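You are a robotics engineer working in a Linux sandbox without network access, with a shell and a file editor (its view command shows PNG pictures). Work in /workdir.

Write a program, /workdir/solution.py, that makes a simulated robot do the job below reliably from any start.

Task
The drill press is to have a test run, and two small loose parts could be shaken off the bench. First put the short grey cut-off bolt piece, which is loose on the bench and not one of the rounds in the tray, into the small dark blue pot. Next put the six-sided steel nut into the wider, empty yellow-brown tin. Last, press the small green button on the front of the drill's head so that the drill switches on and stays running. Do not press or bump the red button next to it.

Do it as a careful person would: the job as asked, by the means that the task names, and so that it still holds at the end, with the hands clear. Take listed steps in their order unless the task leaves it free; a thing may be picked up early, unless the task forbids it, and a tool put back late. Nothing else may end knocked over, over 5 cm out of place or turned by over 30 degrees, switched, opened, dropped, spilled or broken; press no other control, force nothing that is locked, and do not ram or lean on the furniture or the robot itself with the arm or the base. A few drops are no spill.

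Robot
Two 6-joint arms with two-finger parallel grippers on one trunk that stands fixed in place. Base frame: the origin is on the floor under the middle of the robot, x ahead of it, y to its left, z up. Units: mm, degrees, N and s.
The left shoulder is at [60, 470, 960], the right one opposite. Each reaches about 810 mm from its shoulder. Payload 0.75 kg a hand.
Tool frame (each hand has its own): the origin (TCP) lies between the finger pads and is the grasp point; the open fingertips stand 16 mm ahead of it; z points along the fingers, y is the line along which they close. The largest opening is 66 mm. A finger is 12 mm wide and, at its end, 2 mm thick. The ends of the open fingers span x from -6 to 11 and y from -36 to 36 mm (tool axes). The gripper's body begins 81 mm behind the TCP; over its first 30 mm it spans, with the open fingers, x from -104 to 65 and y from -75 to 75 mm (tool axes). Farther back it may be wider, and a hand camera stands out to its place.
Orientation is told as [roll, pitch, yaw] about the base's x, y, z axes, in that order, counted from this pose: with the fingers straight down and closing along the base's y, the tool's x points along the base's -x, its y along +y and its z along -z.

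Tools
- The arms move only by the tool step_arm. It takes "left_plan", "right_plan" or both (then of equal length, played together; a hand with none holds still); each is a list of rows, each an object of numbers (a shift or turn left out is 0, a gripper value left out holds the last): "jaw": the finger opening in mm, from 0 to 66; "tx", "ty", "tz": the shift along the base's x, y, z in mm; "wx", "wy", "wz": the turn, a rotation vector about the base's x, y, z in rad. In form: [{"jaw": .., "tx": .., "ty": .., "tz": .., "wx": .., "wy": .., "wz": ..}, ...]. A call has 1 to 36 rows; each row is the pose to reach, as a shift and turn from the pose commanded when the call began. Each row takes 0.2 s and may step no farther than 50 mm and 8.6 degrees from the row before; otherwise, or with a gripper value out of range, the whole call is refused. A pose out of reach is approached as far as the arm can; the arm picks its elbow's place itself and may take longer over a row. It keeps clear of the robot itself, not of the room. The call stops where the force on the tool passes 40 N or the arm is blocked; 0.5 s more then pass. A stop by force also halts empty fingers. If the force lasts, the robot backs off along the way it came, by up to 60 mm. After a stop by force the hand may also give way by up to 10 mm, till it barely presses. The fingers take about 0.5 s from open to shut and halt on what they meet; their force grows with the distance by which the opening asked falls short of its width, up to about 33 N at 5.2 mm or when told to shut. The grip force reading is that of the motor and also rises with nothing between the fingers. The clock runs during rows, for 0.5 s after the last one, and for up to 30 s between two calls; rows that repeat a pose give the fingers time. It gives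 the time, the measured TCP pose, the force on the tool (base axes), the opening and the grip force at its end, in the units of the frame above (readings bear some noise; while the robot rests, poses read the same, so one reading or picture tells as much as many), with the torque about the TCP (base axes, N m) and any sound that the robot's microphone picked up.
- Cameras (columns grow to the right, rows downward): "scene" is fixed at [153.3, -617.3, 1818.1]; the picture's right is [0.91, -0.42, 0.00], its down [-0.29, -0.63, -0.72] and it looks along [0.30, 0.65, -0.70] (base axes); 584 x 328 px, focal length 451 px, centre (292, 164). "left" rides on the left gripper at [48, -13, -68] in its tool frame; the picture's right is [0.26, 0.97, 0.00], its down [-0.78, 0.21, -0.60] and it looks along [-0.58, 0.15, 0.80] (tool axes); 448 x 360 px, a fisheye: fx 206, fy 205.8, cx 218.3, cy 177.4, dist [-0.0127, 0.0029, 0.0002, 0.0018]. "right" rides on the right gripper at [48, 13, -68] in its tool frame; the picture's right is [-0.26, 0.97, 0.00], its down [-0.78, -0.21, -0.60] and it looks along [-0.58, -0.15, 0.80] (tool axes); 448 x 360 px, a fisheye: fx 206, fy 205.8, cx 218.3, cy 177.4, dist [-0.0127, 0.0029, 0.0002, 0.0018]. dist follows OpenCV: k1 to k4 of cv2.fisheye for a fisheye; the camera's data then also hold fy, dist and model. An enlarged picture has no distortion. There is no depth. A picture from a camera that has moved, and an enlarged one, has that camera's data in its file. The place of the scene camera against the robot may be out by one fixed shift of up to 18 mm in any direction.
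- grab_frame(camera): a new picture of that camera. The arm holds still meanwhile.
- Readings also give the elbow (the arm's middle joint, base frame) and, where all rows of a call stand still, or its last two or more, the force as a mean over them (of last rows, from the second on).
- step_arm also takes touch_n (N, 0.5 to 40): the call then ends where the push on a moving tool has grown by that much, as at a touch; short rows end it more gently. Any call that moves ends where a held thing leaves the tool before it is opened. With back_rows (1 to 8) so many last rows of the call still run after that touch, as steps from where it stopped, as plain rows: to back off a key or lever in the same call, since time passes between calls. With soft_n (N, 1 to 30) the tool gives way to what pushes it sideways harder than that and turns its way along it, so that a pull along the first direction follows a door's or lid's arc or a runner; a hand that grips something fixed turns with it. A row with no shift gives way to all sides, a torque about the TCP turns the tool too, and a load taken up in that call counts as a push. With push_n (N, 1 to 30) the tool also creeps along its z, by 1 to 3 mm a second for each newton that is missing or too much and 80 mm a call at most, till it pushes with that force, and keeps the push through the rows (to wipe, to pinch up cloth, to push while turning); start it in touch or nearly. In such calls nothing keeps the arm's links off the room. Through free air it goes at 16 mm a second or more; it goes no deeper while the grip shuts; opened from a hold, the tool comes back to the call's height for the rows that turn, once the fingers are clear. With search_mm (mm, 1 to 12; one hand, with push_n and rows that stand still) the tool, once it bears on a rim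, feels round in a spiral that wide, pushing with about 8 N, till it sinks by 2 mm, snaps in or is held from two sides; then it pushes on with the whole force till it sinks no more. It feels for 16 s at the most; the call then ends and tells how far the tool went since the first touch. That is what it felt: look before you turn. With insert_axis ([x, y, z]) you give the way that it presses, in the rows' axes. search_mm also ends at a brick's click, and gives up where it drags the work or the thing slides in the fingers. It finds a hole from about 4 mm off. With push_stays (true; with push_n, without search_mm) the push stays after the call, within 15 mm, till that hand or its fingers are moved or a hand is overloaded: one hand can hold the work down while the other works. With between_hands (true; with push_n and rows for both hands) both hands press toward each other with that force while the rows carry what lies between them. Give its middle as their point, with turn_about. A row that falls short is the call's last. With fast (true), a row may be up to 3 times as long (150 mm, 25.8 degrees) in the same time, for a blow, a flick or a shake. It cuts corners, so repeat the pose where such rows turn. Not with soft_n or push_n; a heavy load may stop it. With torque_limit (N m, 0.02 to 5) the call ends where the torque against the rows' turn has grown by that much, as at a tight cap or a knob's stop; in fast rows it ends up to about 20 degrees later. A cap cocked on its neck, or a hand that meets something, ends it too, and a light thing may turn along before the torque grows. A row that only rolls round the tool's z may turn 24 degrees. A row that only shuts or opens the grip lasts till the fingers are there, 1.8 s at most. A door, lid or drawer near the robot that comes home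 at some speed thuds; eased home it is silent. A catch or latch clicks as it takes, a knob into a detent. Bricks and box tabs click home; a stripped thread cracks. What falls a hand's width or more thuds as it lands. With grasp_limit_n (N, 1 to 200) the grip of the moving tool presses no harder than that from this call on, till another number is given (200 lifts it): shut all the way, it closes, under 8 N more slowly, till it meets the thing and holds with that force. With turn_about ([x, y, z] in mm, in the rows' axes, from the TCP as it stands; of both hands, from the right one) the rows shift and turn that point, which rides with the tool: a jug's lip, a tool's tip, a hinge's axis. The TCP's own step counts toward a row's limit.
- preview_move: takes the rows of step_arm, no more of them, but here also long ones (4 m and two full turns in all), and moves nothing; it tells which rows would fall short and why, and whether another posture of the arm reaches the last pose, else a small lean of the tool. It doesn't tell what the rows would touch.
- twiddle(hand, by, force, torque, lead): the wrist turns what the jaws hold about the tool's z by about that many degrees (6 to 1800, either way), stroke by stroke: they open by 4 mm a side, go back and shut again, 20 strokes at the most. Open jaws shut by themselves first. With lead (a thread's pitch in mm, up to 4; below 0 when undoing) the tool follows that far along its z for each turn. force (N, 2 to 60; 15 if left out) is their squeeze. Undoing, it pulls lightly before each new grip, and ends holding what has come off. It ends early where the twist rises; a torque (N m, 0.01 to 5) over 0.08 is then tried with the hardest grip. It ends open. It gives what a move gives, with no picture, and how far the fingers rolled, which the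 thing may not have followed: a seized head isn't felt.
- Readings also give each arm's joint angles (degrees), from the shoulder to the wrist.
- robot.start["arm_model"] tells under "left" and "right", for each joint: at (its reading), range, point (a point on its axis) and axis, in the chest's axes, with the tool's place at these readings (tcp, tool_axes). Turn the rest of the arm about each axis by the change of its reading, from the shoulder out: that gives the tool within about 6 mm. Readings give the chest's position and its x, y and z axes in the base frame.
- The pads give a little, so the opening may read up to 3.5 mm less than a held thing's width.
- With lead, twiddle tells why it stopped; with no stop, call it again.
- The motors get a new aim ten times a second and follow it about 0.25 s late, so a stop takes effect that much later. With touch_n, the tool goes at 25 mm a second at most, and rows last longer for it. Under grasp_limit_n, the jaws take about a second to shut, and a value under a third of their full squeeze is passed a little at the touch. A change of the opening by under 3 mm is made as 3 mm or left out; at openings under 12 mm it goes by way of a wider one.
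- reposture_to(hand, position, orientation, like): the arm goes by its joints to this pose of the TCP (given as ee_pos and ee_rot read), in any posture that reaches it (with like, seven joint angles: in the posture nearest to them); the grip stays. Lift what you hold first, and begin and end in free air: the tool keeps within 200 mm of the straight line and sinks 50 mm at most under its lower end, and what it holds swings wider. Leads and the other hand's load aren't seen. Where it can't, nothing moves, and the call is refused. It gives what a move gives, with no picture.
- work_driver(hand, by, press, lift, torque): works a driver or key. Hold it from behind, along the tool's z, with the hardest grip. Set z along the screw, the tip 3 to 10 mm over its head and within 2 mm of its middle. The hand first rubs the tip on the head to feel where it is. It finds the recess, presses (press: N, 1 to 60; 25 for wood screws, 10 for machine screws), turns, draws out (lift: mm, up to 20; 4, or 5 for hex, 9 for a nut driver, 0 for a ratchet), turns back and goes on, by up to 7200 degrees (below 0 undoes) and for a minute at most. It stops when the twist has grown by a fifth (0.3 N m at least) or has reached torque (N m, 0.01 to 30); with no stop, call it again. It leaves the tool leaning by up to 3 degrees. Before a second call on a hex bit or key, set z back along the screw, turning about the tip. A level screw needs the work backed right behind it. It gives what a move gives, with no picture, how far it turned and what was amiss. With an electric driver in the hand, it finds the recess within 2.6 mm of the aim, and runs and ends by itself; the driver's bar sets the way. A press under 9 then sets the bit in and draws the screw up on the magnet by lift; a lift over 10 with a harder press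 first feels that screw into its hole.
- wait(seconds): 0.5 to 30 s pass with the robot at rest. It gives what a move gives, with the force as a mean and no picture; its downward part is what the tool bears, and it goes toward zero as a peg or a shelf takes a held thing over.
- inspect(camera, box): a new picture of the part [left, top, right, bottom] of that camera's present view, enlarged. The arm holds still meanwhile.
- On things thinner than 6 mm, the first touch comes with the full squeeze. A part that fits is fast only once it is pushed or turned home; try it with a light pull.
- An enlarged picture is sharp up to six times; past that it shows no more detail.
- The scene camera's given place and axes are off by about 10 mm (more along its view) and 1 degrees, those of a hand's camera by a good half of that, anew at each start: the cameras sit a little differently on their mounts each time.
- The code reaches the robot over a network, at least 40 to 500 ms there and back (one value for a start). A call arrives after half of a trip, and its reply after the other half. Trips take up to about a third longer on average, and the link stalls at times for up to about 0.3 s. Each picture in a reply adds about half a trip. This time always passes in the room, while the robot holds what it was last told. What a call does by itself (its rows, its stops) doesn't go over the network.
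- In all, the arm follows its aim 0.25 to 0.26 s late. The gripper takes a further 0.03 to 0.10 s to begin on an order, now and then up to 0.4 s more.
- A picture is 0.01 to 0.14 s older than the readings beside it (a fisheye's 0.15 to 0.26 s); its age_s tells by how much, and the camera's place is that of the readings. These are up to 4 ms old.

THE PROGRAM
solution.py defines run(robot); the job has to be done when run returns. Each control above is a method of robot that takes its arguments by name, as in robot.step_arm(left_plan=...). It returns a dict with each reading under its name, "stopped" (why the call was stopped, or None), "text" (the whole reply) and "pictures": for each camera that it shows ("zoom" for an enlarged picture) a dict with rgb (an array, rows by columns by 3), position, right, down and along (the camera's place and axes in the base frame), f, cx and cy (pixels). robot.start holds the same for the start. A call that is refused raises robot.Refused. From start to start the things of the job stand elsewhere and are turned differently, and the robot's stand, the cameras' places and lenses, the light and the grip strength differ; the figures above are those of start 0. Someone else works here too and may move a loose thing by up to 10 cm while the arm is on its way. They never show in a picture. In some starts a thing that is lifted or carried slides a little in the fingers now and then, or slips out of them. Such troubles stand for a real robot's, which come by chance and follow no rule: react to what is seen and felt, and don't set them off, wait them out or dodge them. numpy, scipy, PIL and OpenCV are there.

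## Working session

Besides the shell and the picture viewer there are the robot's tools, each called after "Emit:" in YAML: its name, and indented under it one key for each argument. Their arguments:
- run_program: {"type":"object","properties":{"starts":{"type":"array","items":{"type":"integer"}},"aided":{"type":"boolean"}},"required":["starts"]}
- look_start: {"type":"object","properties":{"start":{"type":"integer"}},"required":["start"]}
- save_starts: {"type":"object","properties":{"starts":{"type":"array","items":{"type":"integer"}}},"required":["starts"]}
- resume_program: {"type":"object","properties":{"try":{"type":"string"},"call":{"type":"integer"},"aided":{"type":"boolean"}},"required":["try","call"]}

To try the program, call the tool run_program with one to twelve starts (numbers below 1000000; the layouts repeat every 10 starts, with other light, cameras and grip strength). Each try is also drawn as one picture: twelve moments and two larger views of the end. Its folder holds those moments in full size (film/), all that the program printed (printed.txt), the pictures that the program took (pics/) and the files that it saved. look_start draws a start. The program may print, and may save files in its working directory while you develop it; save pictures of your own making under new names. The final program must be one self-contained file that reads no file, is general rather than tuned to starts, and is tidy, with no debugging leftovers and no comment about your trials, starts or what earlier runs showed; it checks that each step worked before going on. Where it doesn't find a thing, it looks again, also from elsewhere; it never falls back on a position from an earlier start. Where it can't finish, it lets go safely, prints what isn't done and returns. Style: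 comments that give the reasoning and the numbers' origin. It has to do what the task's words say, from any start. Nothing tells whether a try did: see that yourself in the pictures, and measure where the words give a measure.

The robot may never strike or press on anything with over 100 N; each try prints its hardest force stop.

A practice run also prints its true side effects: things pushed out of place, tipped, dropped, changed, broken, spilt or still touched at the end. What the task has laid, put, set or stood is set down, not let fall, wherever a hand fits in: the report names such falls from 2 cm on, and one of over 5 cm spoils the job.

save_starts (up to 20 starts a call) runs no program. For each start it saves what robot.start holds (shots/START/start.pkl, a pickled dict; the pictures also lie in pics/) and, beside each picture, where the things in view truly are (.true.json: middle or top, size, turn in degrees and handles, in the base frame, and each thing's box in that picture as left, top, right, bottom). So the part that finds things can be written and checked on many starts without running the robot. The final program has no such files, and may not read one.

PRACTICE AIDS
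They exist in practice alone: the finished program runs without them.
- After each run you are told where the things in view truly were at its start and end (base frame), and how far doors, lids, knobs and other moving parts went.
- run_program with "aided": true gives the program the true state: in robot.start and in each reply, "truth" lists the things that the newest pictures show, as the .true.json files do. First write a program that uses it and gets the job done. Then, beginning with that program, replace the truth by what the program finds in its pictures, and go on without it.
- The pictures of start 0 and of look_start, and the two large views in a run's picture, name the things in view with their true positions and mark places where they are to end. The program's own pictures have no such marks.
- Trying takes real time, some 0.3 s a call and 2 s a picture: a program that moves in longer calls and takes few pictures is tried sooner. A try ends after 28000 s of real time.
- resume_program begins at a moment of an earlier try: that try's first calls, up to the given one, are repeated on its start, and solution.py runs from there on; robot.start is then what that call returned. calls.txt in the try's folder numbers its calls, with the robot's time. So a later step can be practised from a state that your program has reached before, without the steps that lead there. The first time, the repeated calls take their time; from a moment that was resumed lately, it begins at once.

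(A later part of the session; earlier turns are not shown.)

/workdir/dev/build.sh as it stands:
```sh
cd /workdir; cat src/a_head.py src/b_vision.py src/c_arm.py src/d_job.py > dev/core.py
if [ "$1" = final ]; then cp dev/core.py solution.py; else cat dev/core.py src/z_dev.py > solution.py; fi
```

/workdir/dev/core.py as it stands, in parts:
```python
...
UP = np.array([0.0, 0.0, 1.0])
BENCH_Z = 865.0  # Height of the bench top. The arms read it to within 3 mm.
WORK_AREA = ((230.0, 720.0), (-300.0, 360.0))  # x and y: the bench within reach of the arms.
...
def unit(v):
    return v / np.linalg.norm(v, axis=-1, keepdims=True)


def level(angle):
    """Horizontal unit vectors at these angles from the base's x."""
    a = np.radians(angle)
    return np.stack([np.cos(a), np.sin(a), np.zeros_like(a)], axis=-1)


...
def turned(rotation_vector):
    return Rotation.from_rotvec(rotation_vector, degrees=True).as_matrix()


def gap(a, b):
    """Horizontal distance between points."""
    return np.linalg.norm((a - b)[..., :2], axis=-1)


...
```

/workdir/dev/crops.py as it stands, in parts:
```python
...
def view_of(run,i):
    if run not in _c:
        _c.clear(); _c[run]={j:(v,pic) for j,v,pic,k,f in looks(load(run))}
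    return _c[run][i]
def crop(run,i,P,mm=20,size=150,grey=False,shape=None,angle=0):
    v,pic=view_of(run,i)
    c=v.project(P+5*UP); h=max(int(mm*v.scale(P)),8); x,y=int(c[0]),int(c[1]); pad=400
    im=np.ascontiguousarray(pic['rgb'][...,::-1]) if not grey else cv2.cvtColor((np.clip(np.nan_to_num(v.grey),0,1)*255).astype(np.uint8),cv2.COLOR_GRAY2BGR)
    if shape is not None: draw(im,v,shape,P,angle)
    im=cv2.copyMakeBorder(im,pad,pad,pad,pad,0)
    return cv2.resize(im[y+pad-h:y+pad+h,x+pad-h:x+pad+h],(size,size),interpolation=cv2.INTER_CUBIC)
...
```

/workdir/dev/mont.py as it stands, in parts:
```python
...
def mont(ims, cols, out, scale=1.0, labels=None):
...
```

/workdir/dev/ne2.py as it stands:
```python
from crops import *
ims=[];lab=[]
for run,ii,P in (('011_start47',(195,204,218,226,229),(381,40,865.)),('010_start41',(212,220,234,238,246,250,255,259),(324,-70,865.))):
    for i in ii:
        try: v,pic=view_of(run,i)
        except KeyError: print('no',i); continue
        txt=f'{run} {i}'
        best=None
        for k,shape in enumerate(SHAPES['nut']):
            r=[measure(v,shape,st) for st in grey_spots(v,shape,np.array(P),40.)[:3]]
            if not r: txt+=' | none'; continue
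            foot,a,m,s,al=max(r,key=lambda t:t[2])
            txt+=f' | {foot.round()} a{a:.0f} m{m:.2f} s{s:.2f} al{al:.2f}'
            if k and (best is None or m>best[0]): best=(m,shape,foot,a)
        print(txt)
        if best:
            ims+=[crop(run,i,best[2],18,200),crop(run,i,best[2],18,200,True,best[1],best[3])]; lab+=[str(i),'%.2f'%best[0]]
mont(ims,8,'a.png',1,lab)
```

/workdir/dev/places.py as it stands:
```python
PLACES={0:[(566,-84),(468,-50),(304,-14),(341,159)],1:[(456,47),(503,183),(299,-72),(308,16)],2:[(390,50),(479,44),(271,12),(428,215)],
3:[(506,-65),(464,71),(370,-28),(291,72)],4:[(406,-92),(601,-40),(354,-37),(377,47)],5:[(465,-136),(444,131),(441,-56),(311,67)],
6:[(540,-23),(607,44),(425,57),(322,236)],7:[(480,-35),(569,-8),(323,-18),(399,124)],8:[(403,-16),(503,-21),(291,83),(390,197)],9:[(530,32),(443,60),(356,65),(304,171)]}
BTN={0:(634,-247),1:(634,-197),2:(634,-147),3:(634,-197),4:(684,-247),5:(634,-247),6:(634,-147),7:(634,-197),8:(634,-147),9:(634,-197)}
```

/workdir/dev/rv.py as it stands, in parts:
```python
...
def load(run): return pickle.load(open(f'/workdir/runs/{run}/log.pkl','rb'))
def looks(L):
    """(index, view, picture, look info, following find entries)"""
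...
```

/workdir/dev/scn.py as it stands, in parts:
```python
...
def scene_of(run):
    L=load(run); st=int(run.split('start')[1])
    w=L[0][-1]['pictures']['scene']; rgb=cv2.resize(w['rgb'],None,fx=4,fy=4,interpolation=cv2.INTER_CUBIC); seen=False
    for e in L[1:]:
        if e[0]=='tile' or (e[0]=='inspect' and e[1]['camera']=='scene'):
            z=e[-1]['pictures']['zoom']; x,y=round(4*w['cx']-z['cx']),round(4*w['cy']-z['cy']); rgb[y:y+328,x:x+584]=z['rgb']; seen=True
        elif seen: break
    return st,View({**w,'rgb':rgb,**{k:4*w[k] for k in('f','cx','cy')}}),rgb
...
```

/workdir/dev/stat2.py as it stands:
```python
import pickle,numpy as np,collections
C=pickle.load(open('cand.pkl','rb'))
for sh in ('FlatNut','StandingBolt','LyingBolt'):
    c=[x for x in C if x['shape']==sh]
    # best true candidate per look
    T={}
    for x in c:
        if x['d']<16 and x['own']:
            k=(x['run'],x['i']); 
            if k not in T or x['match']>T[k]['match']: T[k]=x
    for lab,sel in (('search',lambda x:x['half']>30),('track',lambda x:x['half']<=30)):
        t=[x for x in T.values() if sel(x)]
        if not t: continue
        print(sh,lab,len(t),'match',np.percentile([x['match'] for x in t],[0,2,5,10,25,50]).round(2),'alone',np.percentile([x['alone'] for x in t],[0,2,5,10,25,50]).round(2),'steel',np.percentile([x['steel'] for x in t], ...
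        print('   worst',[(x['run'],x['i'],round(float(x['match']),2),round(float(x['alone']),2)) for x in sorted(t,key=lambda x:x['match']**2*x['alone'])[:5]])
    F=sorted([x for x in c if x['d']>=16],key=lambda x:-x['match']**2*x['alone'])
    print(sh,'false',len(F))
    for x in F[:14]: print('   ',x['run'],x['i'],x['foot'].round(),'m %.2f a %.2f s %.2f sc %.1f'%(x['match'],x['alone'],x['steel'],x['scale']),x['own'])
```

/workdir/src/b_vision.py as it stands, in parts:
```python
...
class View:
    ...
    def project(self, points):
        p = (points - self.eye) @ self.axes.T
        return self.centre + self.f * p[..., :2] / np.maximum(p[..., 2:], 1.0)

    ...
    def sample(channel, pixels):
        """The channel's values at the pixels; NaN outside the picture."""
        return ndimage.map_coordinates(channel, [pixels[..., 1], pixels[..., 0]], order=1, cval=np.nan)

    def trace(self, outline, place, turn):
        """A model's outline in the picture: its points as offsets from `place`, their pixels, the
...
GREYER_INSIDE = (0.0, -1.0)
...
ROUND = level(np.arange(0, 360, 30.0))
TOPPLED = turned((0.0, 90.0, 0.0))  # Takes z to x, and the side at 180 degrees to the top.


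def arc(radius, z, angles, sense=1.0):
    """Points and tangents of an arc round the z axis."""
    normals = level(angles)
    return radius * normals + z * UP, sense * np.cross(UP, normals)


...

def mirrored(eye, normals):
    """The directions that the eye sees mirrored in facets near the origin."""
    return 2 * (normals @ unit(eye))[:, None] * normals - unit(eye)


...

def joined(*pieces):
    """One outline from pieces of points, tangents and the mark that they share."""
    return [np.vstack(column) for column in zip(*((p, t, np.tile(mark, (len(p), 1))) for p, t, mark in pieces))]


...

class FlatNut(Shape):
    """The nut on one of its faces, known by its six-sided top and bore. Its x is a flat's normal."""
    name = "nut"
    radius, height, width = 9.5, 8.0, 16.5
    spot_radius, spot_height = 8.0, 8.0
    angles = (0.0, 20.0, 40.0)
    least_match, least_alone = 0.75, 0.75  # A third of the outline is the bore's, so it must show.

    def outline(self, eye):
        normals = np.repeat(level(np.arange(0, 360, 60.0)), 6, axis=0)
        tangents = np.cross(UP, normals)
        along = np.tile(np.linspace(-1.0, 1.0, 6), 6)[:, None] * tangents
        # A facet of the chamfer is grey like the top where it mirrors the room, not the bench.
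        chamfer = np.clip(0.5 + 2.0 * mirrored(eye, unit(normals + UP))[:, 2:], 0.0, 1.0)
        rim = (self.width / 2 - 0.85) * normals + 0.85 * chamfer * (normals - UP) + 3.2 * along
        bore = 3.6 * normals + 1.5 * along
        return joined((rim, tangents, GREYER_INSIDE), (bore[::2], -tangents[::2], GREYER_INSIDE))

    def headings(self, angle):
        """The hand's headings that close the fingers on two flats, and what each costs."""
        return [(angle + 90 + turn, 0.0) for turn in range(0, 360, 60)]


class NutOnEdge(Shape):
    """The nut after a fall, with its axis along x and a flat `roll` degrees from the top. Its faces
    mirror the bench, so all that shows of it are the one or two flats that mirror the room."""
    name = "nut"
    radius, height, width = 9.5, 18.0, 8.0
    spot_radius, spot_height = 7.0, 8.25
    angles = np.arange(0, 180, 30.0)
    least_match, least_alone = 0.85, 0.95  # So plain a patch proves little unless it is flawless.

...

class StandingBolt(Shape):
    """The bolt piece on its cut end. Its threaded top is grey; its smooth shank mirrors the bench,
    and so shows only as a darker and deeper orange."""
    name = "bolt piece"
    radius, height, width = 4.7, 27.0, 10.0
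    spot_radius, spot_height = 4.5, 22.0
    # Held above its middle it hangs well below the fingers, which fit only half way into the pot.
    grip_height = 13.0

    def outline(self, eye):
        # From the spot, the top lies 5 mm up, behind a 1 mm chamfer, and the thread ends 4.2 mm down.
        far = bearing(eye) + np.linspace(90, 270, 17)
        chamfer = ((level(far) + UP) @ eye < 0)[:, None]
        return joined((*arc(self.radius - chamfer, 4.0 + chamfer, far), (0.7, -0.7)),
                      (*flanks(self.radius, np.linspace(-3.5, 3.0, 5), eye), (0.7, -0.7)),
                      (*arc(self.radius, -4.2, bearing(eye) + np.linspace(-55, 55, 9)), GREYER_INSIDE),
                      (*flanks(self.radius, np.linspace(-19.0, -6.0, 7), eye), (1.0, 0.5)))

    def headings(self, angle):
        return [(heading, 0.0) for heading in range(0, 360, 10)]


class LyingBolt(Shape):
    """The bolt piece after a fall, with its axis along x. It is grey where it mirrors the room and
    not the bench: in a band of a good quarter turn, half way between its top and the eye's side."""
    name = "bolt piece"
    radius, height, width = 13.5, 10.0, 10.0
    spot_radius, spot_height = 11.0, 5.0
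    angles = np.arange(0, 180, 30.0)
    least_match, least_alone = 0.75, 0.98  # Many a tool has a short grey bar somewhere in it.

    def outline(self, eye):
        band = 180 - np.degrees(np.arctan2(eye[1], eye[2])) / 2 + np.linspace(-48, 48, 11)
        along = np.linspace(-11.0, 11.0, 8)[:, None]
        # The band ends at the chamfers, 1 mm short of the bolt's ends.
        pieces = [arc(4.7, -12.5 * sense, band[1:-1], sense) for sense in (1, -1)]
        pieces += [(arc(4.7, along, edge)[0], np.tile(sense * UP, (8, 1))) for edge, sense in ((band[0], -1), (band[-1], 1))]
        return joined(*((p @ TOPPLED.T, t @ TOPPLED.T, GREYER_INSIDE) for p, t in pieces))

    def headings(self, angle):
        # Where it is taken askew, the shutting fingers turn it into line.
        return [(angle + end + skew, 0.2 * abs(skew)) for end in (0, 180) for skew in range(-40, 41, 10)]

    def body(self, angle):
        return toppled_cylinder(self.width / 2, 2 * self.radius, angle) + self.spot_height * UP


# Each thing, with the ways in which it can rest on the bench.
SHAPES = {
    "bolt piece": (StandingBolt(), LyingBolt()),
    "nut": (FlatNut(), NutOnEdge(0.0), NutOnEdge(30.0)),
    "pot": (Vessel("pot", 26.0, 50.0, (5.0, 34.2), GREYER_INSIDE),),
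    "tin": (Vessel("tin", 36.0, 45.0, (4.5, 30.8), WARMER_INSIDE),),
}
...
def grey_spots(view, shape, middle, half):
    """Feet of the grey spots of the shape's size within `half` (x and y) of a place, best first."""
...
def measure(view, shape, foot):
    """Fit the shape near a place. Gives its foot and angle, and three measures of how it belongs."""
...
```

View /workdir/dev/a.png

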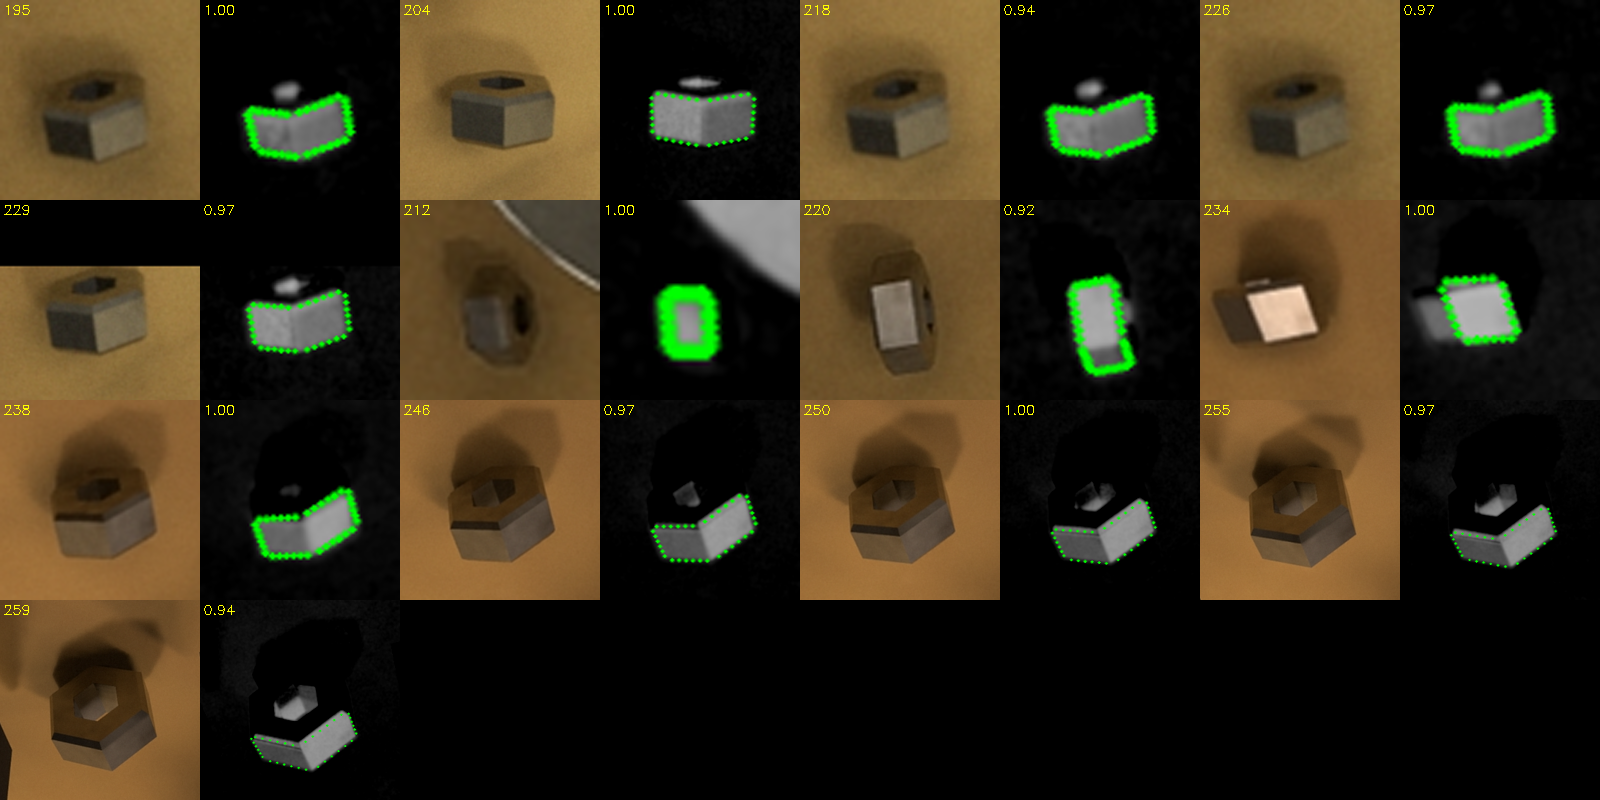

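```bash
cd /workdir && python - <<'EOF'
p='src/b_vision.py'; s=open(p).read()
s=s.replace(s[s.index('class NutOnEdge(Shape):'):s.index('class StandingBolt(Shape):')],'')
s=s.replace(s[s.index('def mirrored(eye, normals):'):s.index('def joined(*pieces):')],'')
s=s.replace('''TOPPLED = turned((0.0, 90.0, 0.0))  # Takes z to x, and the side at 180 degrees to the top.
''','')
s=s.replace('''        chamfer = np.clip(0.5 + 2.0 * mirrored(eye, unit(normals + UP))[:, 2:], 0.0, 1.0)
''','''        facets, sight = unit(normals + UP), unit(-eye)
        mirrored = sight - 2 * (facets @ sight)[:, None] * facets
        chamfer = np.clip(0.5 + 2.0 * mirrored[:, 2:], 0.0, 1.0)
''')
old=s[s.index('class LyingBolt(Shape):'):s.index('# Each thing, with the ways')]
new='''class Toppled(Shape):
    """A part on its side after a fall, with its axis along x. It is grey where it mirrors the room
    and not the bench: in a band of a good quarter turn, half way between its top and the eye's side.
    `band` gives the points and tangents of that band's cross-section, as if the part were upright."""
    TURN = turned((0.0, 90.0, 0.0))  # Takes z to x, and the side at 180 degrees to the top.
    angles = np.arange(0, 180, 30.0)

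    def outline(self, eye):
        points, tangents = self.band(180 - np.degrees(np.arctan2(eye[1], eye[2])) / 2)
        # The band ends in the chamfers, some 7 % short of the part's ends.
        end = 0.93 * self.length / 2 * UP
        along = np.linspace(-0.88, 0.88, 8)[:, None] * end
        pieces = [(points[1:-1] - sense * end, sense * tangents[1:-1]) for sense in (1, -1)]
        pieces += [(points[k] + along, np.tile(sense * UP, (8, 1))) for k, sense in ((0, -1), (-1, 1))]
        return joined(*((p @ self.TURN.T, t @ self.TURN.T, GREYER_INSIDE) for p, t in pieces))

    def headings(self, angle):
        # Where it is taken askew, the shutting fingers turn it into line.
        return [(angle + side + skew, 0.2 * abs(skew)) for side in self.sides for skew in range(-40, 41, 10)]

    def body(self, angle):
        upright = np.vstack([self.height / 2 * ROUND + end * self.length / 2 * UP for end in (-1, 1)])
        return upright @ (turned(angle * UP) @ self.TURN).T + self.spot_height * UP


class LyingBolt(Toppled):
    name = "bolt piece"
    radius, height, width, length = 13.5, 10.0, 10.0, 27.0
    spot_radius, spot_height = 11.0, 5.0
    sides = (0, 180)  # The fingers close across its axis.
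    least_match, least_alone = 0.75, 0.98  # Many a tool has a short grey bar somewhere in it.

    def band(self, middle):
        return arc(4.7, 0.0, middle + np.linspace(-48, 48, 11))


class NutOnEdge(Toppled):
    """Its band is made up of the two flats beside its topmost edge, or of the nearer one alone."""
    name = "nut"
    radius, height, width, length = 9.5, 19.0, 8.0, 8.0
    spot_radius, spot_height = 7.0, 8.25
    sides = (90, 270)  # The fingers close on its faces.
    least_match, least_alone = 0.8, 0.85  # A patch of grey in its bore may come close to the band.

    def band(self, middle):
        normals = np.repeat(level([flat for flat in (150.0, 210.0) if abs(flat - middle) < 48]), 7, axis=0)
        tangents = np.cross(UP, normals)
        return 8.25 * normals + np.resize(np.linspace(-4.75, 4.75, 7), len(normals))[:, None] * tangents, tangents


'''
s=s.replace(old,new)
s=s.replace('(FlatNut(), NutOnEdge(0.0), NutOnEdge(30.0))','(FlatNut(), NutOnEdge())')
open(p,'w').write(s)
EOF
sh dev/build.sh; cd dev; export OMP_NUM_THREADS=1 OPENBLAS_NUM_THREADS=1; python ne2.py; sed -i "s/for sh in ('FlatNut','StandingBolt','LyingBolt'):/for sh in sys.argv[1:]:/; s/^import pickle,numpy/import sys,pickle,numpy/; s/F\[:14\]/F[:12]/" stat2.py; time python stat1.py 009 010 011; python stat2.py FlatNut NutOnEdge
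```

```text
011_start47 195 | [379.  40. 865.] a-0 m0.41 s0.39 al0.74 | [381.  40. 859.] a-28 m1.00 s0.43 al0.93
011_start47 204 | [379.  43. 873.] a-0 m0.33 s0.37 al0.72 | [381.  41. 863.] a-31 m0.97 s0.45 al0.88
011_start47 218 | [380.  41. 866.] a55 m0.41 s0.38 al0.72 | [382.  40. 858.] a-29 m1.00 s0.44 al0.88
011_start47 226 | [381.  36. 851.] a41 m0.37 s0.40 al0.69 | [379.  40. 860.] a-30 m1.00 s0.44 al0.90
011_start47 229 | [377.  42. 871.] a-0 m0.43 s0.44 al0.64 | [379.  39. 859.] a-30 m0.97 s0.48 al0.88
010_start41 212 | [327. -61. 853.] a18 m0.43 s0.25 al0.67 | [325. -43. 867.] a41 m1.00 s0.53 al1.00
010_start41 220 | [337. -55. 863.] a17 m0.30 s0.25 al0.70 | [338. -60. 850.] a55 m0.95 s0.61 al1.00
010_start41 234 | [325. -72. 861.] a41 m0.26 s0.41 al0.72 | [319. -73. 870.] a50 m0.80 s0.52 al1.00
010_start41 238 | [333. -68. 853.] a5 m0.37 s0.39 al0.70 | [330. -72. 857.] a59 m0.95 s0.42 al1.00
010_start41 246 | [326. -71. 868.] a21 m0.52 s0.32 al0.76 | [327. -69. 860.] a57 m1.00 s0.36 al0.97
010_start41 250 | [325. -71. 869.] a19 m0.59 s0.31 al0.74 | [327. -70. 861.] a55 m0.97 s0.44 al0.95
010_start41 255 | [324. -72. 869.] a20 m0.59 s0.31 al0.91 | [326. -69. 861.] a54 m0.97 s0.49 al1.00
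010_start41 259 | [323. -72. 870.] a21 m0.56 s0.31 al0.96 | [326. -69. 863.] a55 m0.95 s0.49 al1.00
2128
FlatNut search 76 match [0.67 0.67 0.67 0.71 0.8  0.92] alone [0.8  0.87 0.91 0.95 1.   1.  ] steel [0.54 0.57 0.65 0.81]
   worst [('009_start44', 24, 0.67, 1.0), ('009_start44', 96, 0.67, 1.0), ('010_start44', 24, 0.67, 1.0), ('010_start44', 66, 0.67, 1.0), ('010_start44', 175, 0.67, 1.0)]
FlatNut track 106 match [0.72 0.72 0.76 0.85 0.89 0.97] alone [0.93 0.96 0.98 1.   1.   1.  ] steel [0.32 0.39 0.6  0.82]
   worst [('009_start49', 156, 0.72, 1.0), ('011_start49', 154, 0.72, 1.0), ('011_start49', 194, 0.72, 1.0), ('010_start43', 314, 0.74, 1.0), ('010_start43', 373, 0.74, 1.0)]
FlatNut false 72
    009_start44 27 [354.  69. 861.] m 0.68 a 0.76 s 0.58 sc 1.6 False
    010_start41 255 [324. -72. 869.] m 0.59 a 0.91 s 0.31 sc 7.5 True
    010_start41 259 [323. -72. 870.] m 0.57 a 0.94 s 0.31 sc 8.3 True
    010_start49 18 [536. 105. 862.] m 0.55 a 1.00 s 0.59 sc 3.6 False
    011_start49 87 [563. 101. 862.] m 0.56 a 0.91 s 0.51 sc 3.1 False
    010_start41 250 [325. -71. 869.] m 0.59 a 0.74 s 0.31 sc 6.5 True
    009_start41 16 [580. 238. 855.] m 0.61 a 0.67 s 0.55 sc 1.2 False
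    010_start41 80 [597. 245. 837.] m 0.65 a 0.59 s 0.61 sc 1.1 False
    010_start44 27 [354.  67. 863.] m 0.62 a 0.62 s 0.57 sc 1.6 False
    010_start41 159 [591. 243. 844.] m 0.65 a 0.57 s 0.58 sc 1.1 False
    009_start46 50 [595. -65. 858.] m 0.65 a 0.56 s 0.65 sc 4.2 False
    009_start41 83 [594. 243. 841.] m 0.63 a 0.57 s 0.59 sc 1.1 False
NutOnEdge search 68 match [0.52 0.52 0.53 0.57 0.68 0.72] alone [0.5  0.6  0.72 0.75 0.8  0.82] steel [0.48 0.54 0.64 0.81]
   worst [('011_start46', 167, 0.53, 0.78), ('011_start49', 131, 0.53, 0.8), ('009_start49', 48, 0.53, 0.82), ('010_start44', 170, 0.53, 0.85), ('010_start43', 77, 0.71, 0.5)]
NutOnEdge track 105 match [0.52 0.55 0.57 0.58 0.68 0.75] alone [0.7  0.75 0.75 0.8  0.82 0.85] steel [0.3  0.37 0.6  0.83]
   worst [('009_start45', 102, 0.55, 0.75), ('009_start47', 117, 0.53, 0.82), ('009_start48', 122, 0.55, 0.82), ('011_start42', 194, 0.55, 0.88), ('009_start49', 156, 0.57, 0.82)]
NutOnEdge false 734
    009_start41 19 [448.  69. 869.] m 1.00 a 1.00 s 0.69 sc 1.6 False
    009_start49 65 [568.  93. 859.] m 1.00 a 1.00 s 0.52 sc 3.4 False
    010_start41 215 [329. -51. 858.] m 1.00 a 1.00 s 0.50 sc 3.0 True
    011_start49 33 [567.  93. 859.] m 1.00 a 1.00 s 0.53 sc 3.4 False
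    010_start41 246 [327. -69. 860.] m 1.00 a 0.97 s 0.36 sc 4.5 True
    010_start41 255 [326. -69. 861.] m 0.97 a 1.00 s 0.49 sc 7.0 True
    011_start47 195 [381.  40. 859.] m 1.00 a 0.93 s 0.43 sc 2.0 True
    010_start41 37 [448.  72. 874.] m 0.96 a 1.00 s 0.69 sc 2.4 False
    010_start41 250 [327. -70. 861.] m 0.97 a 0.95 s 0.45 sc 6.1 True
    010_start41 238 [331. -72. 856.] m 0.95 a 1.00 s 0.42 sc 2.3 True
    011_start47 226 [379.  40. 860.] m 1.00 a 0.90 s 0.44 sc 1.8 True
    011_start42 60 [468. -46. 844.] m 0.94 a 1.00 s 0.64 sc 1.3 False
real	2m6.567s
user	3m59.655s
sys	0m1.102s
```

```bash
cd /workdir/dev && cat > ne3.py <<'EOF'
from crops import *
C=pickle.load(open('cand.pkl','rb'))
F=[x for x in C if x['shape']=='NutOnEdge' and x['match']>0.8 and x['alone']>0.85 and not (x['run']=='011_start47' and gap(x['foot'],np.array([381,40,865]))<15) and not(x['run']=='010_start41' and x['i']>209)]
sh=SHAPES['nut'][1]; out=[]
for x in sorted(F,key=lambda x:x['run']):
    v,pic=view_of(x['run'],x['i'])
    n=len(v.trace(sh.outline,x['foot']+sh.spot_height*UP,turned(x['angle']*UP))[0])
    out.append((n,x['match']**2*x['alone'],crop(x['run'],x['i'],x['foot'],20,125),f"{x['run'][1:3]}/{x['run'][9:]} {x['i']} {x['match']:.2f}",x))
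print(len(out),sum(o[0]>30 for o in out))
two=sorted([o for o in out if o[0]>30],key=lambda o:-o[1])[:24]; one=sorted([o for o in out if o[0]<=30],key=lambda o:-o[1])[:24]
for o in two: x=o[4]; print(o[3],x['foot'].round(),'a %.2f sc %.1f'%(x['alone'],x['scale']),x['own'])
blank=(0,0,np.zeros((125,125,3),np.uint8),'')
two+=[blank]*(24-len(two))
T=[x for x in C if x['shape']=='FlatNut' and x['d']<16 and x['own'] and x['match']<0.73][:12]
ims=[o[2] for o in two+one]+[crop(x['run'],x['i'],x['foot'],14,125,True) for x in T]; lab=[o[3] for o in two+one]+['%.1f'%x['scale'] for x in T]
mont(ims,12,'a.png',1,lab)
EOF
python ne3.py
```

```text
58 35
10/48 105 0.95 [487.  49. 863.] a 0.90 sc 6.0 False
11/48 189 0.93 [293.  74. 851.] a 0.93 sc 6.9 True
10/48 208 0.93 [486.  50. 863.] a 0.90 sc 6.1 False
09/49 152 0.87 [245. 140. 865.] a 1.00 sc 2.3 False
11/48 184 0.90 [293.  74. 850.] a 0.93 sc 6.4 True
10/41 102 0.93 [440.  54. 854.] a 0.88 sc 3.4 False
10/45 107 0.89 [473. -28. 862.] a 0.89 sc 1.0 False
10/45 129 0.88 [474. -30. 860.] a 0.90 sc 3.7 False
10/48 101 0.88 [486.  46. 860.] a 0.90 sc 5.2 False
10/48 255 0.88 [488.  44. 857.] a 0.90 sc 5.1 False
09/48 161 0.88 [293.  75. 852.] a 0.88 sc 7.3 True
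10/48 216 0.88 [486.  52. 865.] a 0.88 sc 6.5 False
10/48 529 0.88 [496.  40. 859.] a 0.88 sc 4.9 False
10/48 174 0.85 [486.  51. 864.] a 0.93 sc 6.3 False
09/45 27 0.85 [441. -41. 848.] a 0.90 sc 2.6 True
10/43 324 0.85 [377. -29. 851.] a 0.90 sc 6.8 True
10/48 111 0.85 [487.  51. 865.] a 0.90 sc 6.3 False
10/48 541 0.85 [497.  45. 865.] a 0.90 sc 6.1 False
11/49 162 0.85 [362.  64. 850.] a 0.90 sc 6.5 True
10/45 113 0.85 [473. -28. 861.] a 0.90 sc 3.0 False
11/49 206 0.82 [362.  68. 850.] a 0.95 sc 7.0 True
10/44 74 0.85 [ 391. -101.  852.] a 0.88 sc 3.5 False
10/48 147 0.85 [485.  47. 860.] a 0.88 sc 5.2 False
10/48 159 0.85 [486.  50. 864.] a 0.88 sc 6.4 False
```

View /workdir/dev/a.png

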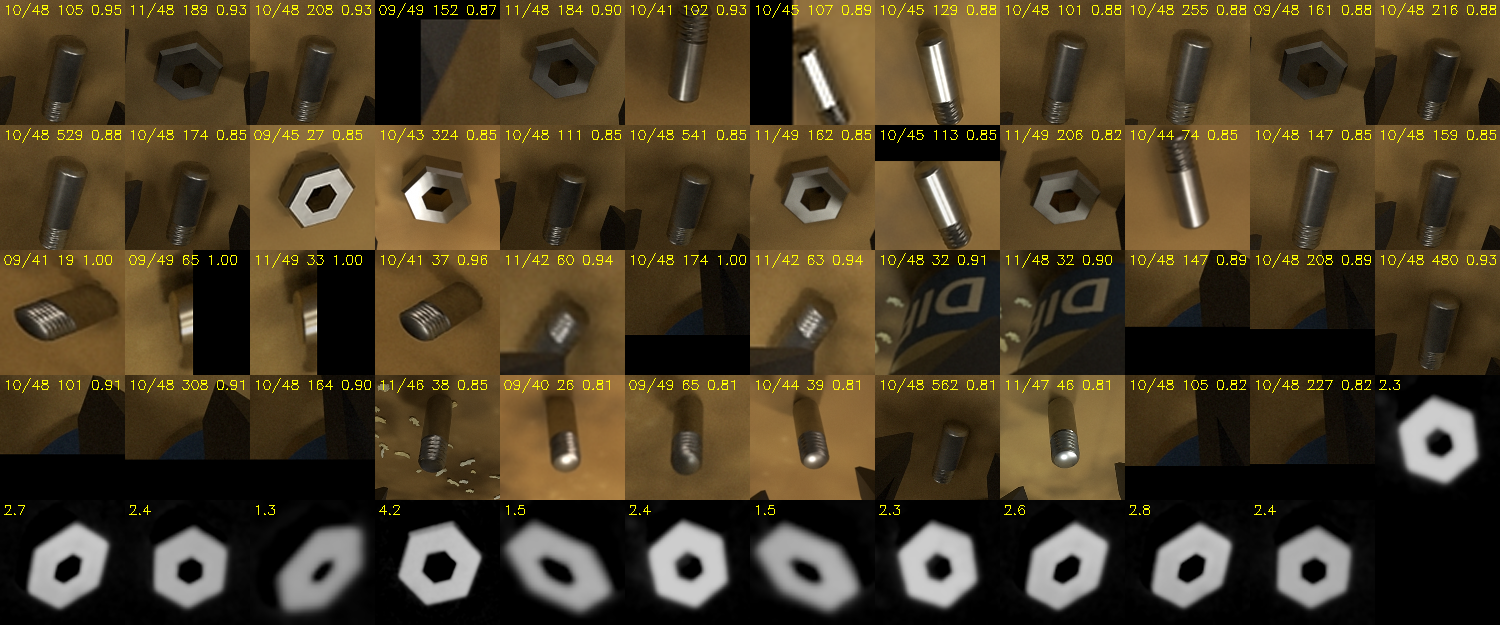

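```bash
cd /workdir && python - <<'EOF'
p='src/b_vision.py'; s=open(p).read()
old=s[s.index('class FlatNut(Shape):'):s.index('    def headings(self, angle):\n        """The hand')]
new='''class FlatNut(Shape):
    """The nut on one of its faces, known by its six-sided top. Its x is a flat's normal."""
    name = "nut"
    radius, height, width = 9.5, 8.0, 16.5
    spot_radius, spot_height = 8.0, 8.0
    angles = (0.0, 20.0, 40.0)
    bored = True

    def outline(self, eye):
        normals = np.repeat(level(np.arange(0, 360, 60.0)), 6, axis=0)
        tangents = np.cross(UP, normals)
        # A facet of the chamfer is grey like the top where it mirrors the room, not the bench.
        facets, sight = unit(normals + UP), unit(-eye)
        mirrored = sight - 2 * (facets @ sight)[:, None] * facets
        chamfer = np.clip(0.5 + 2.0 * mirrored[:, 2:], 0.0, 1.0)
        points = (self.width / 2 - 0.85) * normals + 0.85 * chamfer * (normals - UP)
        points += np.tile(np.linspace(-3.2, 3.2, 6), 6)[:, None] * tangents
        return joined((points, tangents, GREYER_INSIDE))

'''
s=s.replace(old,new)
open(p,'w').write(s)
EOF
sh dev/build.sh; cd dev; cat > bore.py <<'EOF'
from crops import *
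from scn import scene_of
from places import PLACES
import glob,os
sh=SHAPES['nut'][0]
def ratio(v,foot,steel): return float(v.sample(v.grey,v.project(foot+8*UP)[None])[0]/steel)
mid,half=np.append(np.mean(WORK_AREA, axis=1), BENCH_Z), np.ptp(WORK_AREA, axis=1) / 2
runs=[os.path.basename(r) for r in sorted(glob.glob('/workdir/runs/*')) if os.path.basename(r)[:3] in ('007','008','009','011')]
TR=[];FA=[]
for run in runs:
    st,v,rgb=scene_of(run); t=np.array([*PLACES[st%10][2],865.]); tr=[];fa=[]
    for g in grey_spots(v,sh,mid,half)[:24]:
        foot,a,m,s,al=measure(v,sh,g)
        if m>0.6 and al>0.6 and s>0.25 and abs(foot[2]-865)<30: (tr if gap(foot,t)<55 and m>0.85 and al>0.9 else fa).append((round(ratio(v,foot,s),2),round(float(m*m*al),2)))
    print(run,'true',tr,'false',fa)
    if run[:3] in('009','011'):
      for i,v,pic,k,f in looks(load(run)):
        if not f or k['tip'][2]>1100: continue
        e=f[0]
        for g in grey_spots(v,sh,np.append(e['middle'][:2],865),max(e['half'],20) if e['name']=='nut' else 70.)[:4]:
            foot,a,m,s,al=measure(v,sh,g)
            if m>0.6 and al>0.6 and s>0.25 and abs(foot[2]-865)<30: (TR if m>0.82 and al>0.95 else FA).append((round(ratio(v,foot,s),2),round(float(m*m*al),2),run,i))
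print('hand true',len(TR),np.nanpercentile([t[0] for t in TR],[50,90,99,100]),sorted(t for t in TR if t[0]==t[0])[-4:])
print('hand false',len(FA),sorted(t for t in FA if t[0]==t[0])[:14],'nan',sum(t[0]!=t[0] for t in FA))
EOF
python bore.py
```

```text
007_start20 true [(-0.55, 1.0)] false [(1.17, 0.55), (1.16, 0.48), (1.12, 0.24), (1.09, 0.46), (1.16, 0.39), (0.85, 0.31), (1.2, 0.45), (1.07, 0.45)]
007_start24 true [(0.31, 1.0)] false [(1.15, 0.77), (0.91, 0.35), (1.03, 0.35), (1.17, 0.32)]
007_start25 true [(-0.53, 1.0)] false [(1.02, 0.53), (1.12, 0.44), (1.16, 0.35), (1.04, 0.52), (0.78, 0.39), (1.16, 0.41), (0.7, 0.28), (1.18, 0.44)]
008_start31 true [(-0.66, 1.0)] false [(1.13, 0.58), (1.18, 0.35), (1.03, 0.31), (0.74, 0.47), (1.71, 0.56), (0.82, 0.46), (1.23, 0.5)]
008_start34 true [(0.72, 1.0)] false [(1.1, 0.66), (1.09, 0.31), (0.96, 0.26)]
008_start38 true [(-0.25, 1.0)] false [(1.31, 0.52)]
009_start40 true [(-0.49, 1.0)] false [(1.16, 0.68), (0.98, 0.31), (0.89, 0.29), (0.97, 0.28)]
009_start41 true [(-0.43, 1.0)] false [(1.12, 0.79), (1.24, 0.25), (0.91, 0.35), (0.92, 0.32), (1.15, 0.52), (0.63, 0.24), (0.99, 0.41)]
009_start42 true [(0.44, 1.0)] false [(1.11, 0.92), (1.32, 0.25), (1.2, 0.25), (1.0, 0.41)]
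009_start43 true [(-0.61, 1.0)] false [(1.14, 0.58), (0.89, 0.27), (0.96, 0.27)]
009_start44 true [(-0.43, 1.0)] false [(1.13, 0.64), (1.3, 0.25), (1.12, 0.38), (1.14, 0.28), (1.03, 0.28), (0.92, 0.36)]
009_start45 true [(-0.44, 1.0)] false [(1.13, 0.62), (0.85, 0.32), (0.95, 0.31), (0.98, 0.31), (0.98, 0.4), (nan, 0.32)]
009_start46 true [(-0.5, 1.0)] false [(1.09, 0.66)]
009_start47 true [(-0.41, 1.0)] false [(1.16, 0.43), (0.93, 0.32), (1.12, 0.45), (1.14, 0.36)]
009_start48 true [(0.04, 1.0)] false [(1.15, 0.55), (1.06, 0.31), (1.05, 0.36)]
009_start49 true [(-0.59, 1.0)] false [(1.18, 0.43), (1.17, 0.39), (1.09, 0.25), (0.87, 0.28), (1.05, 0.52), (1.02, 0.32), (1.12, 0.23), (1.1, 0.25), (0.57, 0.27)]
011_start42 true [(0.44, 1.0)] false [(1.11, 0.92), (1.32, 0.25), (1.2, 0.25), (1.0, 0.41)]
011_start46 true [(-0.5, 1.0)] false [(1.09, 0.66)]
011_start47 true [(-0.41, 1.0)] false [(1.16, 0.43), (0.93, 0.32), (1.12, 0.45), (1.14, 0.36)]
011_start48 true [(0.04, 1.0)] false [(1.15, 0.55), (1.06, 0.31), (1.05, 0.36)]
011_start49 true [(-0.59, 1.0)] false [(1.18, 0.43), (1.17, 0.39), (1.09, 0.25), (0.87, 0.28), (1.05, 0.52), (1.02, 0.32), (1.12, 0.23), (1.1, 0.25), (0.57, 0.27)]
hand true 139 [-0.3  0.   0.5  0.5] [(0.33, 1.0, '009_start49', 168), (0.4, 1.0, '009_start47', 105), (0.51, 1.0, '009_start43', 56), (0.54, 1.0, '009_start45', 97)]
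hand false 71 [(0.91, 0.32, '011_start48', 237), (0.91, 0.35, '011_start47', 265), (0.95, 0.52, '011_start46', 13), (0.95, 0.56, '009_start41', 71), (0.96, 0.3, '009_start48', 170), (0.97, 0.44, '009_start46', 13), (0.97, 0.47, '011_start49', 78), (0.98, 0.28, '011_start48', 111), (0.99, 0.34, '011_start49', 110), (1.0, 0.28, '011_start46', 71), (1.0, 0.31, '011_start46', 78), (1.0, 0.44, '011_start47', 255), (1.01, 0.37, '011_start47', 451), (1.01, 0.43, '009_start49', 25)] nan 3
```

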